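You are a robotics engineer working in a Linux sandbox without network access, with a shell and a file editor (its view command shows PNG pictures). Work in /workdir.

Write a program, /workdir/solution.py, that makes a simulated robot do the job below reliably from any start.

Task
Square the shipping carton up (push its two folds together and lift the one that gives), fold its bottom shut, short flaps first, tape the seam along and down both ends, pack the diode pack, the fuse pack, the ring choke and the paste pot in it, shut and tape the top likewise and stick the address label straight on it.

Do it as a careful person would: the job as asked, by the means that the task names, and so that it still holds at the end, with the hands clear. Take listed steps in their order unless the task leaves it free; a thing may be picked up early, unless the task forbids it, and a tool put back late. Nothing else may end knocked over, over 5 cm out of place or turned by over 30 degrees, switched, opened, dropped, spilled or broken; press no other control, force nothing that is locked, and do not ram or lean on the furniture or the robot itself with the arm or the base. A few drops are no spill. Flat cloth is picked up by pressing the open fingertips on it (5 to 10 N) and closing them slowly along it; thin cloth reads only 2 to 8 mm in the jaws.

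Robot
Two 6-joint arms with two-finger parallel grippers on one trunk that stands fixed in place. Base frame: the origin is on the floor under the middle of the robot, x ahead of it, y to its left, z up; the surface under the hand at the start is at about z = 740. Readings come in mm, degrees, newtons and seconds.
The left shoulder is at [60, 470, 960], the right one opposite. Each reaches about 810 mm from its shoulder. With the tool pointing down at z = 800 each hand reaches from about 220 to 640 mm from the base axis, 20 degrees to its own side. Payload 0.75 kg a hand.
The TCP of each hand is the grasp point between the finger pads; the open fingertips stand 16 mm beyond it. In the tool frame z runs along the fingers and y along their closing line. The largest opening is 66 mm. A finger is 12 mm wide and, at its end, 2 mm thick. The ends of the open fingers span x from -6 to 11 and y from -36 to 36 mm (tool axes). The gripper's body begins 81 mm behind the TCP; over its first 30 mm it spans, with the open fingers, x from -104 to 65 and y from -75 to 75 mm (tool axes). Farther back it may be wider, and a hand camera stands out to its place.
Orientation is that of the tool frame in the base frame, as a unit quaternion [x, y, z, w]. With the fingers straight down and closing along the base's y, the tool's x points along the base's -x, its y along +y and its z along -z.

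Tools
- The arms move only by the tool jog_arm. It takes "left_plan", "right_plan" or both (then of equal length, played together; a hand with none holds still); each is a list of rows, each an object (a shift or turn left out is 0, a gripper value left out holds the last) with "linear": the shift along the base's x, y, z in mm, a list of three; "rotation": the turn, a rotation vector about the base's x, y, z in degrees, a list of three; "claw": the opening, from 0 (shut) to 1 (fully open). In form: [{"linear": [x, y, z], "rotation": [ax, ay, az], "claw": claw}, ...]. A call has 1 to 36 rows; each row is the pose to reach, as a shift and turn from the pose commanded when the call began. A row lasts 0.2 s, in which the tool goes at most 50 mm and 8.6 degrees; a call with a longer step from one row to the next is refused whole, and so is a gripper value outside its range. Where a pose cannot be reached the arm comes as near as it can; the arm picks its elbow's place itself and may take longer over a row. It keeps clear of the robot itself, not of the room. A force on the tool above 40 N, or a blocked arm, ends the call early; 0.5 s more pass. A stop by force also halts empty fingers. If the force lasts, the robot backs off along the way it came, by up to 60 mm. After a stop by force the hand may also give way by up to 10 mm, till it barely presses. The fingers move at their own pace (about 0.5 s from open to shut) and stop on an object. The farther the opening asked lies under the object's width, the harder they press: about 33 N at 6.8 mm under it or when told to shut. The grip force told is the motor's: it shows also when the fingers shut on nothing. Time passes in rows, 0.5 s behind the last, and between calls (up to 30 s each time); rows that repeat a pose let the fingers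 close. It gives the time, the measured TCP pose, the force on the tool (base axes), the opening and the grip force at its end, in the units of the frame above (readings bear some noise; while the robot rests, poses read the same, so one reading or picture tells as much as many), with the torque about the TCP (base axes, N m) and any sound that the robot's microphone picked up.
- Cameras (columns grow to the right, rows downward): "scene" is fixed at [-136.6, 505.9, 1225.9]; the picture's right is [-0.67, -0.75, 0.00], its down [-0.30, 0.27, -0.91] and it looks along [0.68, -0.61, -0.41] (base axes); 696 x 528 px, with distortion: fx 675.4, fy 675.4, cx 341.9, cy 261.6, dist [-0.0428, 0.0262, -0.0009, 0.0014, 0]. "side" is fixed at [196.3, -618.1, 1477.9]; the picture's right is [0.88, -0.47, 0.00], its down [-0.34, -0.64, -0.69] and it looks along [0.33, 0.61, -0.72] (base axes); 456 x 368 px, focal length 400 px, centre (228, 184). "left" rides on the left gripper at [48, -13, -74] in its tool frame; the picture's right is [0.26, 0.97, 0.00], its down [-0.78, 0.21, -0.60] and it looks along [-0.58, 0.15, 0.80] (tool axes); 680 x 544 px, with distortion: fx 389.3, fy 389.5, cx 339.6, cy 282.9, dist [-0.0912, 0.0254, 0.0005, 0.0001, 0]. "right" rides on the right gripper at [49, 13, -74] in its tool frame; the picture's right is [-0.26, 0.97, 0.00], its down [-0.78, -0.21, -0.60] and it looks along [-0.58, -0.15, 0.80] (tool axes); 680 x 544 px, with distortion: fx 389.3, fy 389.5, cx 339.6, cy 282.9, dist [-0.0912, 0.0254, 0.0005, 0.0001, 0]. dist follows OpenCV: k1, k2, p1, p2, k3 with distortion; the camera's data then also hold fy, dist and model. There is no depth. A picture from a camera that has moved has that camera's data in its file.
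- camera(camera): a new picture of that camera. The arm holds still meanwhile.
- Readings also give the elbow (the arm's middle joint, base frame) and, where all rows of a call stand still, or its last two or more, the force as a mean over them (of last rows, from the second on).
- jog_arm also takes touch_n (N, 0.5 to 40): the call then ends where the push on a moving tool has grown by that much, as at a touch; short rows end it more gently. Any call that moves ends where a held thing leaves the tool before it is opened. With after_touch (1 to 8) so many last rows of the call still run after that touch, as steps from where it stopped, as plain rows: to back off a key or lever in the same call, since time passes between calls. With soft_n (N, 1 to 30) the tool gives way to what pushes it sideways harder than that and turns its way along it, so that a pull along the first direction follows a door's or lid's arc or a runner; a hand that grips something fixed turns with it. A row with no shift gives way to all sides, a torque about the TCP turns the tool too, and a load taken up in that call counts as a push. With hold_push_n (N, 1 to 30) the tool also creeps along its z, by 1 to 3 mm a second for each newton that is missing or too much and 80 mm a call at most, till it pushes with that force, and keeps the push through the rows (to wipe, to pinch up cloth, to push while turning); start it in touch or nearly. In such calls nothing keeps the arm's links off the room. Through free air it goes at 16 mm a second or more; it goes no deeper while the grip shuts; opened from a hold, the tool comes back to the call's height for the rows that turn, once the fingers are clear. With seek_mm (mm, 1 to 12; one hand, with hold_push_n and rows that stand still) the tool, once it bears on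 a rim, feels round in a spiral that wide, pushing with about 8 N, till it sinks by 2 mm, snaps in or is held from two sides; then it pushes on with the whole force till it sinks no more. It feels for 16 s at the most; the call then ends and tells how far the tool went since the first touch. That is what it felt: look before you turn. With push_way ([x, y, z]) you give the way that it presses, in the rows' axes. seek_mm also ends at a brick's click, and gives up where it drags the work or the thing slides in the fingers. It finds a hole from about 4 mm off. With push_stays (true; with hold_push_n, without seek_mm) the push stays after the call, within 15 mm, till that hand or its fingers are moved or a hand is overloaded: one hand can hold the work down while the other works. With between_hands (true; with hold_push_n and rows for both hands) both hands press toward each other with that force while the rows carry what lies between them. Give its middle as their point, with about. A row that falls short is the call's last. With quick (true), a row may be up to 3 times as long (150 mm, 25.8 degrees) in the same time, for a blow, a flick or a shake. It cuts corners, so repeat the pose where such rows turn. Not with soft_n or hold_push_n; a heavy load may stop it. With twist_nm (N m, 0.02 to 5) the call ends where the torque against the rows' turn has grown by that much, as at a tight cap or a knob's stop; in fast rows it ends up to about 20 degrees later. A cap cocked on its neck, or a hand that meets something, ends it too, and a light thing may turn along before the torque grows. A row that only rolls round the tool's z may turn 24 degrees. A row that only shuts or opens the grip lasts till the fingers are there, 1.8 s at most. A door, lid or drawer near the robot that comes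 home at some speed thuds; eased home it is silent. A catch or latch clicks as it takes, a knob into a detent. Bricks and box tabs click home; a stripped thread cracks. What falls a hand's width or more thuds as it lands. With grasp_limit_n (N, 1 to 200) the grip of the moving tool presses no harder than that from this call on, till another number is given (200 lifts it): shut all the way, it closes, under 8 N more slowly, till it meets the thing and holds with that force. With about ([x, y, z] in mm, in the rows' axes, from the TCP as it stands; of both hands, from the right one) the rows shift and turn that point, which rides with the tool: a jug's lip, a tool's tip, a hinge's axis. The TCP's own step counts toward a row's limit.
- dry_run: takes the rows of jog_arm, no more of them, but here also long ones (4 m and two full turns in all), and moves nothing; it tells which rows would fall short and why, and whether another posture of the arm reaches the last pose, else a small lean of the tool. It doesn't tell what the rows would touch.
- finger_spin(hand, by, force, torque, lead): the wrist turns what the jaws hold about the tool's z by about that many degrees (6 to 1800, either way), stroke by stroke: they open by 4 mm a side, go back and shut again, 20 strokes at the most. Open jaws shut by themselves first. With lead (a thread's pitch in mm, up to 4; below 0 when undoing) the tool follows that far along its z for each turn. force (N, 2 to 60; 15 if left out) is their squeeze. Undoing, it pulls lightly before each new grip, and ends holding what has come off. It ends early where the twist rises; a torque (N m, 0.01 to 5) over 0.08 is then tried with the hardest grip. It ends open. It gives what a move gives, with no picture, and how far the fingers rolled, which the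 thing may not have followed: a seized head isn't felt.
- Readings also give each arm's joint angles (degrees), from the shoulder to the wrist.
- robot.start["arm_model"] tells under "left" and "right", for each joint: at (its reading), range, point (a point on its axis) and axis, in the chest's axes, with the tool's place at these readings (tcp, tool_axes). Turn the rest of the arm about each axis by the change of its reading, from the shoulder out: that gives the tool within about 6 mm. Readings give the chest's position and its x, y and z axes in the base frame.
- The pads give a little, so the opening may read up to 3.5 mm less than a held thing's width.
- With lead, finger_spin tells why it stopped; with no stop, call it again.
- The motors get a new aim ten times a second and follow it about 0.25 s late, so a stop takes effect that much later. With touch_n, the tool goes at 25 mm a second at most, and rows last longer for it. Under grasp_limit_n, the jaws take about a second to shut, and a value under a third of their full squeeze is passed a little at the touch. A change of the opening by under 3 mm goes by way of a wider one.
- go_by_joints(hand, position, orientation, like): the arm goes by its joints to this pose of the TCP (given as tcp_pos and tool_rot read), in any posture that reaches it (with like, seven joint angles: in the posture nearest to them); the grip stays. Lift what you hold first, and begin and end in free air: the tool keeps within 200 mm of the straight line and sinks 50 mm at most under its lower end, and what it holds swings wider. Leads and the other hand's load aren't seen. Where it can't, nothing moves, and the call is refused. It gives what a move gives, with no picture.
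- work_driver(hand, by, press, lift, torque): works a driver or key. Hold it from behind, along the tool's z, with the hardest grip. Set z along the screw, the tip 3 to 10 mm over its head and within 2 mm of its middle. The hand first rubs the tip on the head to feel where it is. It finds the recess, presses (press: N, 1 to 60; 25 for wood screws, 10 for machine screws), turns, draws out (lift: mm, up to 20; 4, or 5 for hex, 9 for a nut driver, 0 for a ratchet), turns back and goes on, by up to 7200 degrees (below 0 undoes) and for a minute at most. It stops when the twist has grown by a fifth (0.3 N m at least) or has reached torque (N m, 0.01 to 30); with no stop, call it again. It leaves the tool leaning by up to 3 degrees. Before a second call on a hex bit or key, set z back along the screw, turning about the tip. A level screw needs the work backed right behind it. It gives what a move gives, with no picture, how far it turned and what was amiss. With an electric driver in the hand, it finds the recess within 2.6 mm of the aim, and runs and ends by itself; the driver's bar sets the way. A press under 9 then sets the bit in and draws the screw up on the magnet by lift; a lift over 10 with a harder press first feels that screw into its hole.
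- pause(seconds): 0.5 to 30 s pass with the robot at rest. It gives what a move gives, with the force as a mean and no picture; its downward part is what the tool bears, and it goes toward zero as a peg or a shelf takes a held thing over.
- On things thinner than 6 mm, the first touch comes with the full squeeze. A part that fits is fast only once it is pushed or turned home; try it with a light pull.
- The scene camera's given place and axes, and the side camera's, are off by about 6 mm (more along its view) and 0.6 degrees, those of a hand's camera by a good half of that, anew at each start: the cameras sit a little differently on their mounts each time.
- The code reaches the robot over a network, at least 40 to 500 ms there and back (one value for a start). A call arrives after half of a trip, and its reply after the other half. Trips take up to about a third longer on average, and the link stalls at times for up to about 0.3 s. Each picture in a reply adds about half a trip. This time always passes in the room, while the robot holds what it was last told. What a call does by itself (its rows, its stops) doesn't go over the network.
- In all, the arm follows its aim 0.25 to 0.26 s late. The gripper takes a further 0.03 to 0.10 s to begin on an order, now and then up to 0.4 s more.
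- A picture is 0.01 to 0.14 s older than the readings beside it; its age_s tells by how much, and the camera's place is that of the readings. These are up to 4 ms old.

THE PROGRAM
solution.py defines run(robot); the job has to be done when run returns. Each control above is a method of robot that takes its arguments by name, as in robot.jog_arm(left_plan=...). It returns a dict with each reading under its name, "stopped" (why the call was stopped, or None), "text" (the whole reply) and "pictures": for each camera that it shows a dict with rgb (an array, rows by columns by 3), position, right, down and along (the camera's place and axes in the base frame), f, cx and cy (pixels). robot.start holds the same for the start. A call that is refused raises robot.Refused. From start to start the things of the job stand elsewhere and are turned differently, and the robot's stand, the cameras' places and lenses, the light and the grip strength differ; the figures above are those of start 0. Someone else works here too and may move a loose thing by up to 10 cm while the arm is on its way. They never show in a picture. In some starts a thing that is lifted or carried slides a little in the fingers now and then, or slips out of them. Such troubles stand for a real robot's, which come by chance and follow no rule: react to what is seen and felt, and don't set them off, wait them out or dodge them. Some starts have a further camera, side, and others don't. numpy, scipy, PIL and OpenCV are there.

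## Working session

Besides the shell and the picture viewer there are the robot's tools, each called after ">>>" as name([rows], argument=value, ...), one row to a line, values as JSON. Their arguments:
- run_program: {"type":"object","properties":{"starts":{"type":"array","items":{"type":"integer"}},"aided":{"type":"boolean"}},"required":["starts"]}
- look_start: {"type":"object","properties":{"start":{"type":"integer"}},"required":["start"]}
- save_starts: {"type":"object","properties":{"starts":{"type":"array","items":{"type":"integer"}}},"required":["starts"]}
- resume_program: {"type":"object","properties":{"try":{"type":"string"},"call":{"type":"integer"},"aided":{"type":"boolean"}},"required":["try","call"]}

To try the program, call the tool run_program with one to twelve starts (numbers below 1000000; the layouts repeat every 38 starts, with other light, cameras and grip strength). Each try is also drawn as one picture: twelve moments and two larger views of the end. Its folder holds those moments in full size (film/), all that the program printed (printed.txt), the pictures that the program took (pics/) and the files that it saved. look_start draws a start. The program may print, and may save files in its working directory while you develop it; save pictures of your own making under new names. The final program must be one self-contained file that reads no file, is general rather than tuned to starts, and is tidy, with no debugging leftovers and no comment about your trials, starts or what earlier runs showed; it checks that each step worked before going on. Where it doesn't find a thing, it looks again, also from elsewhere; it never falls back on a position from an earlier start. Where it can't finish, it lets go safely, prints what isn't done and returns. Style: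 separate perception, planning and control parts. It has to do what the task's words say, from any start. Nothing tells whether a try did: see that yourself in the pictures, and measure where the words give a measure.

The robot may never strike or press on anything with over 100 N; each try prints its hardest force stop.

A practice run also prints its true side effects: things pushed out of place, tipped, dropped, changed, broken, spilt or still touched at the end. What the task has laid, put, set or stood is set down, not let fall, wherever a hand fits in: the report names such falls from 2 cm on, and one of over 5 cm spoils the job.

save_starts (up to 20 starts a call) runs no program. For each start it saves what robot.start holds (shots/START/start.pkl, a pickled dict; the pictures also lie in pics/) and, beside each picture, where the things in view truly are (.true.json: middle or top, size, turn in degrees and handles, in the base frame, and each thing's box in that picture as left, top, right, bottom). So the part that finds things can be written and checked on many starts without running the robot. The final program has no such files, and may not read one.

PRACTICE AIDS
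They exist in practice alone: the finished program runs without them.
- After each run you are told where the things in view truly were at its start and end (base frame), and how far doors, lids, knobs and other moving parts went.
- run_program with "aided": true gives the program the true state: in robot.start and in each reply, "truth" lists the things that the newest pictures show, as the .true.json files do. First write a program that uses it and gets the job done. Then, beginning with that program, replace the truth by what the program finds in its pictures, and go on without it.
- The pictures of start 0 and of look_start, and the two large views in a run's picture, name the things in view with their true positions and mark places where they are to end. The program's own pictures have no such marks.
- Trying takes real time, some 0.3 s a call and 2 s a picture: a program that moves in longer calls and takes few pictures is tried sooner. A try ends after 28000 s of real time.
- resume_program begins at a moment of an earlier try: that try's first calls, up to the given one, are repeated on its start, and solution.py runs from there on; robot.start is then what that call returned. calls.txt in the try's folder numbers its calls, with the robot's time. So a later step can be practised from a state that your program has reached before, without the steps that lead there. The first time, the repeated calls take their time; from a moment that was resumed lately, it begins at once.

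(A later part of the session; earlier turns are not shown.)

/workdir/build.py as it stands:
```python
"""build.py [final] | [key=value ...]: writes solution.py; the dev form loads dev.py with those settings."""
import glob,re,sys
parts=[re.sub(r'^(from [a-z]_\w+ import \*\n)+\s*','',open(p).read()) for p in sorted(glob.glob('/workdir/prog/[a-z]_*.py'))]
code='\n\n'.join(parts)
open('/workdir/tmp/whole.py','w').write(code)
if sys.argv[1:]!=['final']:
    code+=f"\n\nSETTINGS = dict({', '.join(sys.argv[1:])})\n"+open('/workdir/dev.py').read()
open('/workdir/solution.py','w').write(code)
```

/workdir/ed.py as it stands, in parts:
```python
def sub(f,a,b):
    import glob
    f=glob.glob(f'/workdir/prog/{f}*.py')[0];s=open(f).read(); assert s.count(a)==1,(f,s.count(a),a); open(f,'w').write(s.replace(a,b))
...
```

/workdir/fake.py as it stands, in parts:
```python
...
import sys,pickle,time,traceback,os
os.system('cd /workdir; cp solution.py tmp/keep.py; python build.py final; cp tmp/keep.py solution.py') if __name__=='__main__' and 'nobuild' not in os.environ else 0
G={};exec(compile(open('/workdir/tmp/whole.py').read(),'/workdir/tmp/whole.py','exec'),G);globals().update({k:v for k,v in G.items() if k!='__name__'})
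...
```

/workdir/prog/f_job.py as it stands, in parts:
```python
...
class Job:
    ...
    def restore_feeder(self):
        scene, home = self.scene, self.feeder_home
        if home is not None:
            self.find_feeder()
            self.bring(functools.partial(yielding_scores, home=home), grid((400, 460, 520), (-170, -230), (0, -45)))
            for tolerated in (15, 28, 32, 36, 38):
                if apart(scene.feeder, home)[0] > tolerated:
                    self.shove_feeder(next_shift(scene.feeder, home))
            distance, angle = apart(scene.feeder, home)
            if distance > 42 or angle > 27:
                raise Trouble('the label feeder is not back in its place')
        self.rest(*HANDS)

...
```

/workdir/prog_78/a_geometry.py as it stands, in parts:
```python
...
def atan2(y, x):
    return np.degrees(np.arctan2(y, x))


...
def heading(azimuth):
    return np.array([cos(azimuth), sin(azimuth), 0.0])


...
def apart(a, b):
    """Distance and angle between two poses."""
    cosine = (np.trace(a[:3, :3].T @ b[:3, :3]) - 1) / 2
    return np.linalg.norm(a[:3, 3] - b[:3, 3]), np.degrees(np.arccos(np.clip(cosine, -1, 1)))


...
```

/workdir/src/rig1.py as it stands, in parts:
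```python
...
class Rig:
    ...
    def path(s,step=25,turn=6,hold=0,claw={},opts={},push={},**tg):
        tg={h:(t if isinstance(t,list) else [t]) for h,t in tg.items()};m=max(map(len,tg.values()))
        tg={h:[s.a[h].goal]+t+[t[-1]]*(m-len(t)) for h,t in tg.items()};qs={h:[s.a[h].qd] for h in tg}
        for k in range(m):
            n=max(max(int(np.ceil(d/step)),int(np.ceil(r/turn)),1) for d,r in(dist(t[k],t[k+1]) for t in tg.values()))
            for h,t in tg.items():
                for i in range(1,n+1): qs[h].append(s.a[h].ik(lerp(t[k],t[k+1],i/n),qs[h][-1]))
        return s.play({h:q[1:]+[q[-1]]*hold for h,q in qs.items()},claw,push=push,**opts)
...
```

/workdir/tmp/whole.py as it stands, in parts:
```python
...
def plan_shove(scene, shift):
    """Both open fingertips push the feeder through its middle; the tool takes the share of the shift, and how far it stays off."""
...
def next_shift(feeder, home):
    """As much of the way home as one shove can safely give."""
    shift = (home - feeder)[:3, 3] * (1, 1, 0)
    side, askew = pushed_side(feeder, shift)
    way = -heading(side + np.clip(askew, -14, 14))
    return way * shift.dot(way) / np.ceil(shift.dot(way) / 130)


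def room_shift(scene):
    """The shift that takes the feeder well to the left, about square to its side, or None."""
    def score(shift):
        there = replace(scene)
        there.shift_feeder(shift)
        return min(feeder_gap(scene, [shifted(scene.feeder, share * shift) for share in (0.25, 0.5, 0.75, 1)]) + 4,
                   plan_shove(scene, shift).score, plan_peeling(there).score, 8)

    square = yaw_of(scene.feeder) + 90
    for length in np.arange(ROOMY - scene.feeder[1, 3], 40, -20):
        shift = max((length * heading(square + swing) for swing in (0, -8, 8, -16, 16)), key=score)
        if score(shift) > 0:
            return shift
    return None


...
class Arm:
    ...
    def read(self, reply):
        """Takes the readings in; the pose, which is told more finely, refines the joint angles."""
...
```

```bash
cd /workdir; grep -n "def asin\|def sin\|def atan2\|^sin\|^asin" prog/a_geometry.py; cat > tmp/e1.py <<'E'
import sys; sys.path.insert(0,'/workdir')
from ed import *
sub('d_s','''    """The shift that takes the feeder well to the left, about square to its side, or None."""''','''    """The shift that takes the feeder well to the left, or None; nearly square to its side, since it only slides back that way."""''')
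sub('d_s','''        shift = max((length * heading(square + swing) for swing in (0, -8, 8, -16, 16)), key=score)''','''        widest = atan2(32, length)
        shift = max((length * heading(square + swing) for swing in np.clip((0, -8, 8, -16, 16), -widest, widest)), key=score)''')
sub('f_','''                if apart(scene.feeder, home)[0] > tolerated:
                    self.shove_feeder''','''                if apart(scene.feeder, home)[0] > tolerated and plan_shove(scene, next_shift(scene.feeder, home)).score >= 0:
                    self.shove_feeder''')
E
python tmp/e1.py; python build.py; (echo 15 5; echo 16 28) | timeout 200 xargs -P 2 -L 1 ./py fake.py | cut -c1-700
```

```text
30:def sin(angle):
38:def atan2(y, x):
16 ok [0:0s] [1:0s] shove[-32. 177.] [2:0s] drag(498,-174,-85) [3:5s] [4:0s] draw(430,-104,-85) [5:4s] [6:0s] draw(420,-170,-0) [7:1s] [8:1s] carry(420,-170,-0) carry(420,-170,180) [9:6s] draw(424,-232,0) [10:1s] [11:1s] [12:1s] [13:1s] draw(430,-132,-55) [14:3s] draw(432,-182,-5) [15:2s] [16:1s] carry(430,-130,-25) [17:3s] carry(460,-134,-5) shove[ 16. -89.] shove[ 16. -89.] [18:5s] {'calls': 585, 'rows': 6186, 'pics': 122} 37s
28 ok [0:0s] [1:0s] shove[-18. 131.] [2:0s] drag(438,-126,-110) [3:5s] [4:1s] draw(406,-60,-110) [5:5s] draw(406,-60,-100) [6:2s] draw(420,-170,-0) [7:1s] [8:2s] carry(420,-170,-0) carry(420,-170,180) [9:5s] draw(424,-232,0) [10:1s] [11:1s] [12:1s] [13:1s] draw(430,-132,-55) [14:3s] draw(432,-182,-5) [15:2s] [16:2s] carry(406,-130,-25) [17:4s] carry(400,-134,-5) shove[  9. -65.] shove[  9. -65.] [18:2s] {'calls': 596, 'rows': 6078, 'pics': 125} 36s
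15 ok [0:0s] [1:0s] shove[ 39. 237.] [2:0s] drag(424,-186,-110) [3:4s] [4:1s] draw(380,-180,-90) [5:4s] draw(380,-120,-90) [6:2s] draw(420,-170,-0) [7:1s] [8:1s] carry(420,-170,-0) carry(420,-170,180) [9:5s] draw(460,-172,0) [10:2s] [11:1s] [12:1s] [13:1s] draw(454,-120,-60) [14:3s] draw(432,-182,-5) [15:2s] [16:2s] carry(430,-130,-25) [17:4s] carry(448,-182,5) shove[ -20. -118.] shove[ -20. -118.] [18:6s] {'calls': 601, 'rows': 6371, 'pics': 125} 40s
5 ok [0:0s] [1:0s] shove[-45. 132.] [2:0s] drag(498,-198,-85) [3:6s] [4:1s] draw(430,-96,-85) [5:4s] [6:0s] draw(470,-170,-10) [7:1s] [8:2s] carry(470,-170,-10) carry(470,-170,170) [9:3s] draw(472,-232,-10) [10:2s] [11:1s] [12:1s] [13:1s] draw(468,-108,-65) [14:4s] draw(420,-170,0) [15:1s] [16:2s] carry(456,-46,0) [17:3s] carry(460,-74,0) shove[ 23. -66.] shove[ 23. -66.] [18:2s] {'calls': 589, 'rows': 6067, 'pics': 122} 34s
```

```bash
cd /workdir; cat > tmp/w3.py <<'E'
import ast,re,collections
src=open('/workdir/tmp/whole.py').read(); t=ast.parse(src)
words=collections.Counter(re.findall(r'\w+',src))
for n in ast.walk(t):
    if isinstance(n,(ast.FunctionDef,ast.ClassDef)) and words[n.name]<2: print('unused',n.name)
    if isinstance(n,ast.Name) and isinstance(n.ctx,ast.Store) and words[n.id]<2: print('unused var',n.id)
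    if isinstance(n,(ast.Import,ast.ImportFrom)):
        for a in n.names:
            if words[(a.asname or a.name).split('.')[0]]<2: print('unused import',a.name)
print(len(src.splitlines()),max(map(len,src.splitlines())))
E
python tmp/w3.py; grep -nE "print\(|open\(|pickle|truth|\.save|imwrite|\bstart [0-9]|trial|earlier run|TODO|debug" tmp/whole.py | cut -c1-200; head -32 tmp/whole.py
```

```text
unused slot_of
unused __getitem__
3158 149
669:    trials = [(a, unit(np.cross(b - a, c - a) + 1e-9)) for a, b, c in rng.choice(spots, (300, 3))]
670:    members = [np.abs((spots - point) @ normal) < 3 for point, normal in trials if 0.3 < abs(normal[2]) < 0.7]
818:                for trial in (values + step, values - step):
819:                    if (found := score(trial)) > best:
820:                        values, best = trial, found
2318:                print(trouble)
2321:                print(trouble)
3156:            print('Not done:', ', '.join(name for name, _ in stages[index:]))
3158:    print('The carton is packed, taped and labelled.')
"""Squares a flat carton, tapes its bottom, packs four goods, tapes the top and labels it.

The parts, in order: geometry and kinematics, models of the things, perception, planning,
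control, and the job itself. Lengths are in mm, angles in degrees, forces in newtons.
"""
import contextlib
import functools
import itertools
from dataclasses import dataclass, field, replace

import cv2
import numpy as np
from scipy.sparse import coo_matrix
from scipy.sparse.csgraph import connected_components
from scipy.spatial.transform import Rotation


class Trouble(Exception):
    """A step did not go as it should."""


# ======================================================================================
# Geometry and kinematics
# ======================================================================================

X, Y, Z = np.eye(3)
WORLD = np.eye(4)


def sin(angle):
    return np.sin(np.radians(angle))
```

```bash
cd /workdir; grep -n "def slot_of" -B3 -A10 prog/*.py; grep -n slot_of dev.py fake.py; sed -n 2305,2326p tmp/whole.py; sed -n 3135,3158p tmp/whole.py
```

```text
prog/d_stages.py-754-    return grip_of(name, PACKING_LEAN, 0, 6 if name == 'ring choke' else 13, abs(SLOTS[name][1]) - 43)
prog/d_stages.py-755-
prog/d_stages.py-756-
prog/d_stages.py:757:def slot_of(carton, name):
prog/d_stages.py-758-    along, across = SLOTS[name]
prog/d_stages.py-759-    return carton.frame @ flat_pose(along, across, -SHORT_HINGE, -90 * np.sign(across))
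prog/d_stages.py-760-
prog/d_stages.py-761-
prog/d_stages.py-762-def plan_placing(scene, carton, name):
prog/d_stages.py-763-    """The hand enters steeply and near the middle, and leans over once its camera is between the flaps.
prog/d_stages.py-764-
prog/d_stages.py-765-    The tool takes the height above the slot.
prog/d_stages.py-766-    """
prog/d_stages.py-767-    along, across = SLOTS[name]
                *((f'packing the {name}', functools.partial(self.pack, name)) for name in GOODS),
                *closing('top'), ('sticking the label on', self.stick_label), ('putting the label feeder back', self.restore_feeder)]

    def attempt(self, stage):
        """Does a step; after trouble the hands are drawn back, the carton is found anew and it is tried again."""
        self.tries = self.scene.berth = surprises = 0
        for attempt in itertools.count():
            self.wary = surprises < 2
            try:
                if attempt:
                    self.recover()
                return stage()
            except Moved as trouble:
                print(trouble)
                surprises += 1
            except (Trouble, self.rig.robot.Refused) as trouble:
                print(trouble)
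                self.tries += 1
                self.scene.berth = self.scene.berth + 6 if 'passed its limit' in str(trouble) else self.scene.berth // 2
                if self.tries >= TRIES:
                    raise Trouble(trouble) from trouble

            rig.move(step=4, left=lay(-75, 14, 35))
            rig.move(left=lay(-110, 70, 35))
            self.rest('left')
            for last, spot in itertools.pairwise(((40, 0), (0, 0), (-44, 0), (-44, 25), (-44, -25), (0, -25), (44, -25), (44, 25), (0, 25))):
                rig.move(step=12, pushes={'right': NO_PUSH}, right=dab(*last, 14))
                rig.move(step=12, right=[dab(*spot, 14), dab(*spot, 2)])
                rig.move(hold=2, pushes={'right': -6 * Z}, right=dab(*spot, 0))
            rig.move(step=12, pushes={'right': NO_PUSH}, right=dab(*spot, 60))
        views = self.eyes.see_carton()
        found, quality = locate(views, 'label', label_place(scene.carton), 60, 40)
        if quality < GOOD_FIT or abs(wrap(yaw_of(found) - yaw_of(scene.carton.frame), 180)) > 10:
            raise Trouble('the label does not sit straight on the carton')


def run(robot):
    job = Job(robot)
    stages = job.stages()
    for index, (name, stage) in enumerate(stages):
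        try:
            job.attempt(stage)
        except Trouble:
            print('Not done:', ', '.join(name for name, _ in stages[index:]))
            return job.give_up()
    print('The carton is packed, taped and labelled.')
```

```bash
cd /workdir; sed -i '757,761d' prog/d_stages.py; sed -n 752,760p prog/d_stages.py; cp -r prog prog_79; python build.py final; python -c "
import solution; print(solution.run)"; cmp solution.py tmp/whole.py && echo same; python tmp/w3.py
```

```text
def packing_grip(name):
    """High on the good and toward its outer end, so that the gripper's body just passes over the long flap."""
    return grip_of(name, PACKING_LEAN, 0, 6 if name == 'ring choke' else 13, abs(SLOTS[name][1]) - 43)


def plan_placing(scene, carton, name):
    """The hand enters steeply and near the middle, and leans over once its camera is between the flaps.

    The tool takes the height above the slot.
<function run at 0x7f526c552480>
same
unused __getitem__
3153 149
```

>>> run_program(starts=[1141,1144,1147,1150,1153,1156,1159,1162,1165,1168,1171,1174])

```text
start 1141: the program ran to its end; ended at 1563 s after 615 calls; force stops 0; side effects: none; picture: runs/079_start1141/film.png
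truly, at the start (base frame, mm): shipping carton middle [465.0, -10.0, 742.0], turned -76.0 degrees; diode pack middle [597.0, 307.0, 759.0], turned -83.0 degrees; shipping carton inside top [426.0, -19.0, 813.0], turned -76.0 degrees; fuse pack middle [609.0, 210.0, 760.0], turned -83.0 degrees; ring choke middle [521.0, 300.0, 756.0], turned -83.0 degrees; paste pot middle [533.0, 206.0, 760.0], turned -83.0 degrees; address label middle [331.0, 206.0, 815.0], turned -91.0 degrees; shipping carton left bottom flap middle [383.0, 1.0, 748.0], turned to 0.0 degrees (shut 90.0, open 0.0); shipping carton front bottom flap middle [386.0, -29.0, 742.0], turned to 0.0 degrees (shut 90.0, open 0.0); label feeder middle [357.0, 206.0, 777.0], turned -91.0 degrees; shipping carton back bottom flap middle [419.0, -165.0, 751.0], turned to 0.0 degrees (shut 90.0, open 0.0); shipping carton left wall middle [458.0, 20.0, 748.0], turned to 2.0 degrees (shut 90.0, open 0.0); shipping carton back wall middle [498.0, -146.0, 751.0], turned to 178.0 degrees (shut 90.0, open 0.0); shipping carton left top flap middle [533.0, 38.0, 748.0], turned to 0.0 degrees (shut 90.0, open 0.0); shipping carton front top flap middle [544.0, 9.0, 742.0], turned to 0.0 degrees (shut 90.0, open 0.0); shipping carton back top flap middle [577.0, -127.0, 751.0], turned to 0.0 degrees (shut 90.0, open 0.0)
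truly, at the end (base frame, mm): shipping carton middle [391.0, -308.0, 788.0], turned 180.0 degrees; diode pack middle [413.0, -210.0, 761.0], turned -88.0 degrees; shipping carton inside top [392.0, -236.0, 748.0], turned 180.0 degrees; fuse pack middle [344.0, -18.0, 755.0], turned -85.0 degrees; ring choke middle [521.0, 300.0, 756.0], turned -83.0 degrees; paste pot middle [533.0, 206.0, 760.0], turned -83.0 degrees; address label middle [331.0, 206.0, 815.0], turned -91.0 degrees; shipping carton front top flap middle [391.0, -308.0, 869.0], turned to -0.6 degrees (shut 90.0, open 0.0); shipping carton right top flap middle [287.0, -236.0, 865.0], turned to 1.2 degrees (shut 90.0, open 0.0); shipping carton left top flap middle [490.0, -236.0, 865.0], turned to 0.0 degrees (shut 90.0, open 0.0); shipping carton back top flap middle [385.0, -165.0, 869.0], turned to 1.3 degrees (shut 90.0, open 0.0); shipping carton right wall middle [286.0, -236.0, 788.0], turned to 87.3 degrees (shut 90.0, open 0.0); label feeder middle [357.0, 206.0, 777.0], turned -91.0 degrees; shipping carton front bottom flap middle [391.0, -273.0, 742.0], turned to 90.0 degrees (shut 90.0, open 0.0); shipping carton right bottom flap middle [322.0, -235.0, 746.0], turned to 89.7 degrees (shut 90.0, open 0.0); shipping carton left wall middle [490.0, -236.0, 788.0], turned to 87.3 degrees (shut 90.0, open 0.0)
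truly, parts that move: shipping carton left bottom flap turns from 90 (shut) to 0 (open) degrees: 0 at the start, 0 to 117.5 on the way, 89.7 at the end; shipping carton front bottom flap turns from 90 (shut) to 0 (open) degrees: 0 at the start, -5.2 to 90.4 on the way, 90 at the end; shipping carton back bottom flap turns from 90 (shut) to 0 (open) degrees: 0 at the start, -6.6 to 90.5 on the way, 89.9 at the end; shipping carton left wall turns from 90 (shut) to 0 (open) degrees: 2 at the start, 2 to 135 on the way, 87.3 at the end; shipping carton back wall turns from 90 (shut) to 0 (open) degrees: 178 at the start, 45 to 178 on the way, 92.7 at the end; shipping carton left top flap turns from 90 (shut) to 0 (open) degrees: 0 at the start, 0 to 0 on the way, 0 at the end; shipping carton front top flap turns from 90 (shut) to 0 (open) degrees: 0 at the start, -1.3 to 3.4 on the way, -0.6 at the end; shipping carton back top flap turns from 90 (shut) to 0 (open) degrees: 0 at the start, -0.5 to 3.6 on the way, 1.3 at the end
the fuse pack was not found
the fuse pack was not found
the fuse pack was not found
the fuse pack was not found
the fuse pack was not found
the fuse pack was not found
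the fuse pack was not found
the fuse pack was not found
Not done: packing the fuse pack, packing the ring choke, packing the paste pot, folding the short top flaps, folding the long top flaps, taping the top, sticking the label on, putting the label feeder back

start 1144: the program ran to its end; ended at 1739 s after 784 calls; force stops 0; side effects: none; picture: runs/079_start1144/film.png
truly, at the start (base frame, mm): shipping carton middle [447.0, -115.0, 742.0], turned -86.0 degrees; diode pack middle [558.0, 207.0, 759.0], turned -90.0 degrees; shipping carton inside top [408.0, -118.0, 813.0], turned -86.0 degrees; fuse pack middle [558.0, 110.0, 760.0], turned -90.0 degrees; ring choke middle [482.0, 210.0, 756.0], turned -90.0 degrees; paste pot middle [482.0, 115.0, 760.0], turned -90.0 degrees; address label middle [323.0, 167.0, 815.0], turned -84.0 degrees; shipping carton left bottom flap middle [368.0, -90.0, 748.0], turned to 0.0 degrees (shut 90.0, open 0.0); shipping carton left wall middle [445.0, -85.0, 748.0], turned to 2.0 degrees (shut 90.0, open 0.0); shipping carton front bottom flap middle [366.0, -121.0, 742.0], turned to 0.0 degrees (shut 90.0, open 0.0); label feeder middle [348.0, 170.0, 777.0], turned -84.0 degrees; shipping carton left top flap middle [523.0, -80.0, 748.0], turned to 0.0 degrees (shut 90.0, open 0.0); shipping carton back bottom flap middle [375.0, -260.0, 751.0], turned to 0.0 degrees (shut 90.0, open 0.0); shipping carton front top flap middle [529.0, -110.0, 742.0], turned to 0.0 degrees (shut 90.0, open 0.0); shipping carton back wall middle [457.0, -255.0, 751.0], turned to 178.0 degrees (shut 90.0, open 0.0); shipping carton right bottom flap middle [381.0, -290.0, 744.0], turned to -0.0 degrees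 (shut 90.0, open 0.0)
truly, at the end (base frame, mm): shipping carton middle [398.0, -197.0, 787.0], turned 157.0 degrees; diode pack middle [456.0, -113.0, 760.0], turned 70.0 degrees; shipping carton inside top [426.0, -131.0, 748.0], turned 157.0 degrees; fuse pack middle [402.0, -89.0, 762.0], turned 69.0 degrees; ring choke middle [425.0, -178.0, 757.0], turned -118.0 degrees; paste pot middle [373.0, -157.0, 762.0], turned 165.0 degrees; address label middle [432.0, -110.0, 835.0], turned -111.0 degrees; shipping carton front top flap middle [412.0, -164.0, 833.0], turned to 90.1 degrees (shut 90.0, open 0.0); label feeder middle [354.0, 172.0, 777.0], turned -73.0 degrees; shipping carton left top flap middle [483.0, -156.0, 829.0], turned to 89.9 degrees (shut 90.0, open 0.0); red tape gun middle [441.0, -530.0, 769.0], turned -18.0 degrees; shipping carton right top flap middle [362.0, -103.0, 829.0], turned to 89.9 degrees (shut 90.0, open 0.0); shipping carton back top flap middle [433.0, -95.0, 833.0], turned to 90.2 degrees (shut 90.0, open 0.0); shipping carton front bottom flap middle [412.0, -164.0, 742.0], turned to 90.0 degrees (shut 90.0, open 0.0); shipping carton left wall middle [517.0, -168.0, 787.0], turned to 87.3 degrees (shut 90.0, open 0.0); shipping carton right wall middle [329.0, -91.0, 787.0], turned to 87.3 degrees (shut 90.0, open 0.0)
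truly, parts that move: shipping carton left bottom flap turns from 90 (shut) to 0 (open) degrees: 0 at the start, 0 to 117.5 on the way, 89.7 at the end; shipping carton left wall turns from 90 (shut) to 0 (open) degrees: 2 at the start, 2 to 92 on the way, 87.3 at the end; shipping carton front bottom flap turns from 90 (shut) to 0 (open) degrees: 0 at the start, -3.6 to 90.4 on the way, 90 at the end; shipping carton left top flap turns from 90 (shut) to 0 (open) degrees: 0 at the start, 0 to 131.7 on the way, 89.9 at the end; shipping carton back bottom flap turns from 90 (shut) to 0 (open) degrees: 0 at the start, -7.1 to 90.5 on the way, 90 at the end; shipping carton front top flap turns from 90 (shut) to 0 (open) degrees: 0 at the start, -1.1 to 90.4 on the way, 90.1 at the end; shipping carton back wall turns from 90 (shut) to 0 (open) degrees: 178 at the start, 45 to 178 on the way, 92.7 at the end; shipping carton right bottom flap turns from 90 (shut) to 0 (open) degrees: -0 at the start, -0.4 to 126.1 on the way, 89.7 at the end
The carton is packed, taped and labelled.

start 1147: the program ran to its end; ended at 1791 s after 811 calls; force stops 0; side effects: none; picture: runs/079_start1147/film.png
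truly, at the start (base frame, mm): shipping carton middle [467.0, -67.0, 742.0], turned -88.0 degrees; diode pack middle [575.0, 209.0, 759.0], turned 100.0 degrees; shipping carton inside top [427.0, -68.0, 813.0], turned -88.0 degrees; fuse pack middle [558.0, 304.0, 760.0], turned 100.0 degrees; ring choke middle [650.0, 219.0, 756.0], turned 100.0 degrees; paste pot middle [634.0, 313.0, 760.0], turned 100.0 degrees; address label middle [343.0, 219.0, 815.0], turned -92.0 degrees; shipping carton left bottom flap middle [389.0, -39.0, 748.0], turned to 0.0 degrees (shut 90.0, open 0.0); shipping carton front bottom flap middle [386.0, -70.0, 742.0], turned to 0.0 degrees (shut 90.0, open 0.0); shipping carton left wall middle [466.0, -37.0, 748.0], turned to 2.0 degrees (shut 90.0, open 0.0); shipping carton back bottom flap middle [391.0, -209.0, 751.0], turned to 0.0 degrees (shut 90.0, open 0.0); label feeder middle [369.0, 218.0, 777.0], turned -92.0 degrees; shipping carton right bottom flap middle [396.0, -239.0, 744.0], turned to -0.0 degrees (shut 90.0, open 0.0); shipping carton back wall middle [472.0, -207.0, 751.0], turned to 178.0 degrees (shut 90.0, open 0.0); shipping carton left top flap middle [543.0, -34.0, 748.0], turned to 0.0 degrees (shut 90.0, open 0.0); shipping carton front top flap middle [548.0, -64.0, 742.0], turned to 0.0 degrees (shut 90.0, open 0.0)
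truly, at the end (base frame, mm): shipping carton middle [414.0, -191.0, 787.0], turned 160.0 degrees; diode pack middle [476.0, -107.0, 761.0], turned -105.0 degrees; shipping carton inside top [438.0, -123.0, 748.0], turned 160.0 degrees; fuse pack middle [423.0, -81.0, 761.0], turned 73.0 degrees; ring choke middle [441.0, -165.0, 757.0], turned -96.0 degrees; paste pot middle [387.0, -150.0, 762.0], turned -33.0 degrees; address label middle [443.0, -100.0, 835.0], turned -108.0 degrees; label feeder middle [369.0, 218.0, 777.0], turned -92.0 degrees; shipping carton front top flap middle [426.0, -157.0, 833.0], turned to 90.1 degrees (shut 90.0, open 0.0); shipping carton right top flap middle [373.0, -98.0, 829.0], turned to 89.9 degrees (shut 90.0, open 0.0); shipping carton left top flap middle [497.0, -145.0, 829.0], turned to 89.9 degrees (shut 90.0, open 0.0); shipping carton back top flap middle [444.0, -87.0, 833.0], turned to 90.2 degrees (shut 90.0, open 0.0); shipping carton front bottom flap middle [426.0, -157.0, 742.0], turned to 90.0 degrees (shut 90.0, open 0.0); shipping carton right wall middle [339.0, -88.0, 787.0], turned to 87.4 degrees (shut 90.0, open 0.0); shipping carton left wall middle [531.0, -156.0, 787.0], turned to 87.4 degrees (shut 90.0, open 0.0); red tape gun middle [588.0, -468.0, 769.0], turned 8.0 degrees
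truly, parts that move: shipping carton left bottom flap turns from 90 (shut) to 0 (open) degrees: 0 at the start, 0 to 126 on the way, 89.7 at the end; shipping carton front bottom flap turns from 90 (shut) to 0 (open) degrees: 0 at the start, -0.8 to 90.4 on the way, 90 at the end; shipping carton left wall turns from 90 (shut) to 0 (open) degrees: 2 at the start, 2 to 135 on the way, 87.4 at the end; shipping carton back bottom flap turns from 90 (shut) to 0 (open) degrees: 0 at the start, -1.1 to 90.5 on the way, 90 at the end; shipping carton right bottom flap turns from 90 (shut) to 0 (open) degrees: -0 at the start, -0 to 125.7 on the way, 89.7 at the end; shipping carton back wall turns from 90 (shut) to 0 (open) degrees: 178 at the start, 45 to 178 on the way, 92.6 at the end; shipping carton left top flap turns from 90 (shut) to 0 (open) degrees: 0 at the start, 0 to 131.7 on the way, 89.9 at the end; shipping carton front top flap turns from 90 (shut) to 0 (open) degrees: 0 at the start, -1.3 to 90.4 on the way, 90.1 at the end
stopped in row 9 (right hand): the held thing left the tool; the commanded pose is now the measured one
The carton is packed, taped and labelled.

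start 1150: the program ran to its end; ended at 1955 s after 910 calls; force stops 0; side effects: none; picture: runs/079_start1150/film.png
truly, at the start (base frame, mm): shipping carton middle [518.0, -53.0, 742.0], turned -160.0 degrees; diode pack middle [608.0, 257.0, 759.0], turned -90.0 degrees; shipping carton inside top [505.0, -15.0, 813.0], turned -160.0 degrees; fuse pack middle [608.0, 160.0, 760.0], turned -90.0 degrees; ring choke middle [532.0, 260.0, 756.0], turned -90.0 degrees; paste pot middle [532.0, 165.0, 760.0], turned -90.0 degrees; address label middle [361.0, 234.0, 815.0], turned -76.0 degrees; label feeder middle [386.0, 240.0, 777.0], turned -76.0 degrees; goods tray middle [570.0, 215.0, 746.0], turned -90.0 degrees; shipping carton back wall middle [387.0, -101.0, 751.0], turned to 178.0 degrees (shut 90.0, open 0.0); shipping carton right wall middle [358.0, -111.0, 744.0], turned to 2.0 degrees (shut 90.0, open 0.0); shipping carton back bottom flap middle [359.0, -24.0, 751.0], turned to 0.0 degrees (shut 90.0, open 0.0); shipping carton right bottom flap middle [332.0, -38.0, 744.0], turned to -0.0 degrees (shut 90.0, open 0.0); shipping carton back top flap middle [415.0, -177.0, 751.0], turned to 0.0 degrees (shut 90.0, open 0.0); shipping carton right top flap middle [385.0, -184.0, 744.0], turned to -0.0 degrees (shut 90.0, open 0.0); shipping carton left bottom flap middle [520.0, 30.0, 748.0], turned to 0.0 degrees (shut 90.0, open 0.0)
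truly, at the end (base frame, mm): shipping carton middle [397.0, -201.0, 787.0], turned 155.0 degrees; diode pack middle [457.0, -122.0, 760.0], turned 66.0 degrees; shipping carton inside top [427.0, -136.0, 748.0], turned 155.0 degrees; fuse pack middle [414.0, -94.0, 761.0], turned 67.0 degrees; ring choke middle [423.0, -184.0, 757.0], turned 158.0 degrees; paste pot middle [371.0, -160.0, 762.0], turned 78.0 degrees; address label middle [436.0, -117.0, 835.0], turned -114.0 degrees; label feeder middle [386.0, 240.0, 777.0], turned -76.0 degrees; shipping carton front top flap middle [412.0, -169.0, 833.0], turned to 90.2 degrees (shut 90.0, open 0.0); shipping carton left top flap middle [484.0, -165.0, 829.0], turned to 89.9 degrees (shut 90.0, open 0.0); shipping carton right top flap middle [365.0, -105.0, 829.0], turned to 89.9 degrees (shut 90.0, open 0.0); red tape gun middle [527.0, -474.0, 769.0], turned 24.0 degrees; shipping carton back top flap middle [437.0, -101.0, 833.0], turned to 90.2 degrees (shut 90.0, open 0.0); shipping carton front bottom flap middle [412.0, -169.0, 742.0], turned to 90.0 degrees (shut 90.0, open 0.0); shipping carton left wall middle [517.0, -178.0, 787.0], turned to 87.3 degrees (shut 90.0, open 0.0); shipping carton right wall middle [333.0, -91.0, 787.0], turned to 87.3 degrees (shut 90.0, open 0.0)
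truly, parts that move: shipping carton back wall turns from 90 (shut) to 0 (open) degrees: 178 at the start, 45 to 178 on the way, 92.7 at the end; shipping carton right wall turns from 90 (shut) to 0 (open) degrees: 2 at the start, 2 to 135 on the way, 87.3 at the end; shipping carton back bottom flap turns from 90 (shut) to 0 (open) degrees: 0 at the start, -2.2 to 90.4 on the way, 90 at the end; shipping carton right bottom flap turns from 90 (shut) to 0 (open) degrees: -0 at the start, -0.6 to 125.2 on the way, 89.7 at the end; shipping carton back top flap turns from 90 (shut) to 0 (open) degrees: 0 at the start, -1.5 to 90.4 on the way, 90.2 at the end; shipping carton right top flap turns from 90 (shut) to 0 (open) degrees: -0 at the start, -0.2 to 118.2 on the way, 89.9 at the end; shipping carton left bottom flap turns from 90 (shut) to 0 (open) degrees: 0 at the start, 0 to 125.9 on the way, 89.7 at the end; shipping carton front bottom flap turns from 90 (shut) to 0 (open) degrees: 0 at the start, -1.5 to 90.4 on the way, 90 at the end
the gun is not back in its place
stopped in row 14 (right hand): the held thing left the tool; the commanded pose is now the measured one
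the fuse pack is not where it was seen
The carton is packed, taped and labelled.

start 1153: the program ran to its end; ended at 1944 s after 873 calls; force stops 0; side effects: none; picture: runs/079_start1153/film.png
truly, at the start (base frame, mm): shipping carton middle [528.0, -190.0, 742.0], turned -93.0 degrees; diode pack middle [629.0, 85.0, 759.0], turned 165.0 degrees; shipping carton inside top [488.0, -188.0, 813.0], turned -93.0 degrees; fuse pack middle [535.0, 110.0, 760.0], turned 165.0 degrees; ring choke middle [651.0, 158.0, 756.0], turned 165.0 degrees; paste pot middle [559.0, 182.0, 760.0], turned 165.0 degrees; address label middle [350.0, 76.0, 815.0], turned -72.0 degrees; shipping carton left bottom flap middle [452.0, -156.0, 748.0], turned to 0.0 degrees (shut 90.0, open 0.0); shipping carton front bottom flap middle [447.0, -186.0, 742.0], turned to 0.0 degrees (shut 90.0, open 0.0); shipping carton left wall middle [529.0, -160.0, 748.0], turned to 2.0 degrees (shut 90.0, open 0.0); shipping carton back bottom flap middle [440.0, -326.0, 751.0], turned to 0.0 degrees (shut 90.0, open 0.0); shipping carton right bottom flap middle [442.0, -356.0, 744.0], turned to -0.0 degrees (shut 90.0, open 0.0); shipping carton back wall middle [521.0, -329.0, 751.0], turned to 178.0 degrees (shut 90.0, open 0.0); shipping carton left top flap middle [607.0, -163.0, 748.0], turned to 0.0 degrees (shut 90.0, open 0.0); shipping carton right wall middle [520.0, -360.0, 744.0], turned to 2.0 degrees (shut 90.0, open 0.0); shipping carton front top flap middle [609.0, -194.0, 742.0], turned to 0.0 degrees (shut 90.0, open 0.0)
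truly, at the end (base frame, mm): shipping carton middle [402.0, -203.0, 787.0], turned 155.0 degrees; diode pack middle [465.0, -121.0, 760.0], turned -113.0 degrees; shipping carton inside top [433.0, -138.0, 748.0], turned 155.0 degrees; fuse pack middle [420.0, -95.0, 761.0], turned 67.0 degrees; ring choke middle [432.0, -186.0, 757.0], turned 22.0 degrees; paste pot middle [377.0, -163.0, 762.0], turned 0.0 degrees; address label middle [437.0, -117.0, 835.0], turned -114.0 degrees; shipping carton front top flap middle [417.0, -171.0, 833.0], turned to 90.1 degrees (shut 90.0, open 0.0); shipping carton left top flap middle [489.0, -166.0, 829.0], turned to 89.8 degrees (shut 90.0, open 0.0); shipping carton right top flap middle [371.0, -107.0, 829.0], turned to 89.8 degrees (shut 90.0, open 0.0); shipping carton back top flap middle [442.0, -103.0, 833.0], turned to 90.1 degrees (shut 90.0, open 0.0); shipping carton front bottom flap middle [417.0, -171.0, 742.0], turned to 90.0 degrees (shut 90.0, open 0.0); shipping carton left wall middle [522.0, -180.0, 787.0], turned to 87.3 degrees (shut 90.0, open 0.0); shipping carton right wall middle [338.0, -93.0, 787.0], turned to 87.3 degrees (shut 90.0, open 0.0); label feeder middle [379.0, 88.0, 777.0], turned -74.0 degrees; shipping carton left bottom flap middle [489.0, -166.0, 745.0], turned to 89.7 degrees (shut 90.0, open 0.0)
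truly, parts that move: shipping carton left bottom flap turns from 90 (shut) to 0 (open) degrees: 0 at the start, 0 to 118.4 on the way, 89.7 at the end; shipping carton front bottom flap turns from 90 (shut) to 0 (open) degrees: 0 at the start, -3.3 to 90.4 on the way, 90 at the end; shipping carton left wall turns from 90 (shut) to 0 (open) degrees: 2 at the start, 2 to 134.9 on the way, 87.3 at the end; shipping carton back bottom flap turns from 90 (shut) to 0 (open) degrees: 0 at the start, -3.7 to 90.5 on the way, 90 at the end; shipping carton right bottom flap turns from 90 (shut) to 0 (open) degrees: -0 at the start, -0 to 126 on the way, 89.7 at the end; shipping carton back wall turns from 90 (shut) to 0 (open) degrees: 178 at the start, 45 to 178 on the way, 92.7 at the end; shipping carton left top flap turns from 90 (shut) to 0 (open) degrees: 0 at the start, 0 to 131.4 on the way, 89.8 at the end; shipping carton right wall turns from 90 (shut) to 0 (open) degrees: 2 at the start, 2 to 135 on the way, 87.3 at the end
The carton is packed, taped and labelled.

start 1156: the program ran to its end; ended at 2198 s after 875 calls; force stops 0; side effects: none; picture: runs/079_start1156/film.png
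truly, at the start (base frame, mm): shipping carton middle [497.0, -196.0, 742.0], turned -110.0 degrees; diode pack middle [552.0, 144.0, 759.0], turned 15.0 degrees; shipping carton inside top [459.0, -182.0, 813.0], turned -110.0 degrees; fuse pack middle [645.0, 169.0, 760.0], turned 15.0 degrees; ring choke middle [568.0, 69.0, 756.0], turned 15.0 degrees; paste pot middle [660.0, 94.0, 760.0], turned 15.0 degrees; address label middle [364.0, 50.0, 815.0], turned -90.0 degrees; shipping carton back bottom flap middle [373.0, -300.0, 751.0], turned to 0.0 degrees (shut 90.0, open 0.0); shipping carton front bottom flap middle [420.0, -168.0, 742.0], turned to 0.0 degrees (shut 90.0, open 0.0); shipping carton left bottom flap middle [434.0, -141.0, 748.0], turned to 0.0 degrees (shut 90.0, open 0.0); shipping carton right bottom flap middle [366.0, -330.0, 744.0], turned to -0.0 degrees (shut 90.0, open 0.0); shipping carton back wall middle [449.0, -327.0, 751.0], turned to 178.0 degrees (shut 90.0, open 0.0); label feeder middle [390.0, 50.0, 777.0], turned -90.0 degrees; shipping carton left wall middle [507.0, -168.0, 748.0], turned to 2.0 degrees (shut 90.0, open 0.0); shipping carton right wall middle [439.0, -356.0, 744.0], turned to 2.0 degrees (shut 90.0, open 0.0); shipping carton back top flap middle [526.0, -355.0, 751.0], turned to 0.0 degrees (shut 90.0, open 0.0)
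truly, at the end (base frame, mm): shipping carton middle [431.0, -180.0, 787.0], turned 175.0 degrees; diode pack middle [460.0, -85.0, 760.0], turned -92.0 degrees; shipping carton inside top [437.0, -109.0, 748.0], turned 175.0 degrees; fuse pack middle [402.0, -72.0, 762.0], turned 86.0 degrees; ring choke middle [450.0, -156.0, 757.0], turned -122.0 degrees; paste pot middle [392.0, -147.0, 762.0], turned -99.0 degrees; address label middle [438.0, -86.0, 835.0], turned -93.0 degrees; shipping carton front top flap middle [434.0, -145.0, 833.0], turned to 90.0 degrees (shut 90.0, open 0.0); shipping carton right top flap middle [368.0, -101.0, 829.0], turned to 89.7 degrees (shut 90.0, open 0.0); shipping carton right wall middle [333.0, -100.0, 787.0], turned to 87.3 degrees (shut 90.0, open 0.0); shipping carton left top flap middle [500.0, -116.0, 829.0], turned to 89.7 degrees (shut 90.0, open 0.0); shipping carton back top flap middle [434.0, -72.0, 833.0], turned to 90.0 degrees (shut 90.0, open 0.0); shipping carton front bottom flap middle [434.0, -145.0, 742.0], turned to 90.0 degrees (shut 90.0, open 0.0); red tape gun middle [497.0, -583.0, 769.0], turned 1.0 degrees; shipping carton right bottom flap middle [368.0, -101.0, 745.0], turned to 89.7 degrees (shut 90.0, open 0.0); label feeder middle [372.0, 57.0, 777.0], turned -90.0 degrees
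truly, parts that move: shipping carton back bottom flap turns from 90 (shut) to 0 (open) degrees: 0 at the start, -10.8 to 90.5 on the way, 90 at the end; shipping carton front bottom flap turns from 90 (shut) to 0 (open) degrees: 0 at the start, -2.7 to 90.4 on the way, 90 at the end; shipping carton left bottom flap turns from 90 (shut) to 0 (open) degrees: 0 at the start, 0 to 118 on the way, 89.7 at the end; shipping carton right bottom flap turns from 90 (shut) to 0 (open) degrees: -0 at the start, -0 to 125.8 on the way, 89.7 at the end; shipping carton back wall turns from 90 (shut) to 0 (open) degrees: 178 at the start, 45 to 178 on the way, 92.7 at the end; shipping carton left wall turns from 90 (shut) to 0 (open) degrees: 2 at the start, 2 to 123 on the way, 87.3 at the end; shipping carton right wall turns from 90 (shut) to 0 (open) degrees: 2 at the start, 2 to 135 on the way, 87.3 at the end; shipping carton back top flap turns from 90 (shut) to 0 (open) degrees: 0 at the start, -1.7 to 90.4 on the way, 90 at the end
the ring choke is not where it was seen
The carton is packed, taped and labelled.

start 1159: the program ran to its end; ended at 1835 s after 864 calls; force stops 0; side effects: none; picture: runs/079_start1159/film.png
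truly, at the start (base frame, mm): shipping carton middle [492.0, -42.0, 742.0], turned -90.0 degrees; diode pack middle [608.0, 257.0, 759.0], turned -90.0 degrees; shipping carton inside top [453.0, -41.0, 813.0], turned -90.0 degrees; fuse pack middle [608.0, 160.0, 760.0], turned -90.0 degrees; ring choke middle [532.0, 260.0, 756.0], turned -90.0 degrees; paste pot middle [532.0, 165.0, 760.0], turned -90.0 degrees; address label middle [353.0, 152.0, 815.0], turned -82.0 degrees; label feeder middle [379.0, 156.0, 777.0], turned -82.0 degrees; shipping carton back bottom flap middle [410.0, -181.0, 751.0], turned to 0.0 degrees (shut 90.0, open 0.0); shipping carton front bottom flap middle [411.0, -41.0, 742.0], turned to 0.0 degrees (shut 90.0, open 0.0); shipping carton left bottom flap middle [415.0, -11.0, 748.0], turned to 0.0 degrees (shut 90.0, open 0.0); shipping carton right bottom flap middle [414.0, -211.0, 744.0], turned to -0.0 degrees (shut 90.0, open 0.0); shipping carton back wall middle [492.0, -182.0, 751.0], turned to 178.0 degrees (shut 90.0, open 0.0); shipping carton left wall middle [492.0, -11.0, 748.0], turned to 2.0 degrees (shut 90.0, open 0.0); shipping carton right wall middle [492.0, -212.0, 744.0], turned to 2.0 degrees (shut 90.0, open 0.0); goods tray middle [570.0, 215.0, 746.0], turned -90.0 degrees
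truly, at the end (base frame, mm): shipping carton middle [400.0, -200.0, 787.0], turned 156.0 degrees; diode pack middle [457.0, -121.0, 760.0], turned 60.0 degrees; shipping carton inside top [430.0, -135.0, 748.0], turned 156.0 degrees; fuse pack middle [409.0, -90.0, 762.0], turned 62.0 degrees; ring choke middle [429.0, -179.0, 757.0], turned -160.0 degrees; paste pot middle [378.0, -162.0, 762.0], turned 124.0 degrees; address label middle [435.0, -112.0, 835.0], turned -114.0 degrees; shipping carton front top flap middle [415.0, -168.0, 833.0], turned to 90.1 degrees (shut 90.0, open 0.0); red tape gun middle [488.0, -406.0, 769.0], turned 21.0 degrees; label feeder middle [371.0, 158.0, 777.0], turned -82.0 degrees; shipping carton left top flap middle [487.0, -162.0, 829.0], turned to 89.9 degrees (shut 90.0, open 0.0); shipping carton right top flap middle [367.0, -105.0, 829.0], turned to 89.9 degrees (shut 90.0, open 0.0); shipping carton back top flap middle [439.0, -99.0, 833.0], turned to 90.2 degrees (shut 90.0, open 0.0); shipping carton front bottom flap middle [415.0, -168.0, 742.0], turned to 90.0 degrees (shut 90.0, open 0.0); shipping carton left wall middle [520.0, -175.0, 787.0], turned to 87.3 degrees (shut 90.0, open 0.0); shipping carton right wall middle [334.0, -92.0, 787.0], turned to 87.3 degrees (shut 90.0, open 0.0)
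truly, parts that move: shipping carton back bottom flap turns from 90 (shut) to 0 (open) degrees: 0 at the start, 0 to 90.5 on the way, 90 at the end; shipping carton front bottom flap turns from 90 (shut) to 0 (open) degrees: 0 at the start, -0.2 to 90.4 on the way, 90 at the end; shipping carton left bottom flap turns from 90 (shut) to 0 (open) degrees: 0 at the start, 0 to 118.6 on the way, 89.7 at the end; shipping carton right bottom flap turns from 90 (shut) to 0 (open) degrees: -0 at the start, -0 to 125.5 on the way, 89.7 at the end; shipping carton back wall turns from 90 (shut) to 0 (open) degrees: 178 at the start, 45 to 178 on the way, 92.7 at the end; shipping carton left wall turns from 90 (shut) to 0 (open) degrees: 2 at the start, 2 to 135 on the way, 87.3 at the end; shipping carton right wall turns from 90 (shut) to 0 (open) degrees: 2 at the start, 2 to 135 on the way, 87.3 at the end; shipping carton left top flap turns from 90 (shut) to 0 (open) degrees: 0 at the start, -0.2 to 126.7 on the way, 89.9 at the end
the carton is not where it was seen
the carton is not where it was seen
the ring choke is not where it was seen
The carton is packed, taped and labelled.

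start 1162: the program ran to its end; ended at 2099 s after 841 calls; force stops 0; side effects: none; picture: runs/079_start1162/film.png
truly, at the start (base frame, mm): shipping carton middle [459.0, -131.0, 742.0], turned -106.0 degrees; diode pack middle [608.0, 157.0, 759.0], turned -90.0 degrees; shipping carton inside top [421.0, -120.0, 813.0], turned -106.0 degrees; fuse pack middle [608.0, 60.0, 760.0], turned -90.0 degrees; ring choke middle [532.0, 160.0, 756.0], turned -90.0 degrees; paste pot middle [532.0, 65.0, 760.0], turned -90.0 degrees; address label middle [348.0, 103.0, 815.0], turned -101.0 degrees; label feeder middle [373.0, 98.0, 777.0], turned -101.0 degrees; shipping carton back bottom flap middle [343.0, -244.0, 751.0], turned to 0.0 degrees (shut 90.0, open 0.0); shipping carton front bottom flap middle [381.0, -109.0, 742.0], turned to 0.0 degrees (shut 90.0, open 0.0); shipping carton left bottom flap middle [392.0, -81.0, 748.0], turned to 0.0 degrees (shut 90.0, open 0.0); shipping carton back wall middle [421.0, -266.0, 751.0], turned to 178.0 degrees (shut 90.0, open 0.0); shipping carton right bottom flap middle [339.0, -274.0, 744.0], turned to -0.0 degrees (shut 90.0, open 0.0); shipping carton left wall middle [467.0, -102.0, 748.0], turned to 2.0 degrees (shut 90.0, open 0.0); shipping carton right wall middle [413.0, -295.0, 744.0], turned to 2.0 degrees (shut 90.0, open 0.0); shipping carton back top flap middle [500.0, -287.0, 751.0], turned to 0.0 degrees (shut 90.0, open 0.0)
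truly, at the end (base frame, mm): shipping carton middle [397.0, -181.0, 787.0], turned 155.0 degrees; diode pack middle [459.0, -99.0, 760.0], turned 67.0 degrees; fuse pack middle [411.0, -64.0, 762.0], turned 65.0 degrees; ring choke middle [424.0, -163.0, 757.0], turned 124.0 degrees; paste pot middle [373.0, -137.0, 762.0], turned 122.0 degrees; address label middle [436.0, -93.0, 835.0], turned -113.0 degrees; shipping carton front top flap middle [413.0, -149.0, 833.0], turned to 90.1 degrees (shut 90.0, open 0.0); shipping carton left top flap middle [484.0, -144.0, 829.0], turned to 89.8 degrees (shut 90.0, open 0.0); shipping carton right top flap middle [366.0, -85.0, 829.0], turned to 89.8 degrees (shut 90.0, open 0.0); red tape gun middle [497.0, -534.0, 769.0], turned -5.0 degrees; label feeder middle [354.0, 104.0, 777.0], turned -102.0 degrees; shipping carton front bottom flap middle [413.0, -149.0, 742.0], turned to 90.0 degrees (shut 90.0, open 0.0); shipping carton back top flap middle [438.0, -81.0, 833.0], turned to 90.1 degrees (shut 90.0, open 0.0); shipping carton left wall middle [517.0, -158.0, 787.0], turned to 87.2 degrees (shut 90.0, open 0.0); shipping carton right wall middle [333.0, -71.0, 787.0], turned to 87.2 degrees (shut 90.0, open 0.0); shipping carton left bottom flap middle [484.0, -144.0, 745.0], turned to 89.7 degrees (shut 90.0, open 0.0)
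truly, parts that move: shipping carton back bottom flap turns from 90 (shut) to 0 (open) degrees: 0 at the start, -4.1 to 90.5 on the way, 90 at the end; shipping carton front bottom flap turns from 90 (shut) to 0 (open) degrees: 0 at the start, -3.6 to 90.4 on the way, 90 at the end; shipping carton left bottom flap turns from 90 (shut) to 0 (open) degrees: 0 at the start, 0 to 118.8 on the way, 89.7 at the end; shipping carton back wall turns from 90 (shut) to 0 (open) degrees: 178 at the start, 45 to 178 on the way, 92.8 at the end; shipping carton right bottom flap turns from 90 (shut) to 0 (open) degrees: -0 at the start, -1.3 to 125.6 on the way, 89.7 at the end; shipping carton left wall turns from 90 (shut) to 0 (open) degrees: 2 at the start, 2 to 135 on the way, 87.2 at the end; shipping carton right wall turns from 90 (shut) to 0 (open) degrees: 2 at the start, 2 to 135 on the way, 87.2 at the end; shipping carton back top flap turns from 90 (shut) to 0 (open) degrees: 0 at the start, -1.6 to 90.4 on the way, 90.1 at the end
the ring choke slipped from the fingers
stopped in row 1 (left hand): the held thing left the tool; the commanded pose is now the measured one
The carton is packed, taped and labelled.

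start 1165: the program ran to its end; ended at 1883 s after 798 calls; force stops 0; side effects: none; picture: runs/079_start1165/film.png
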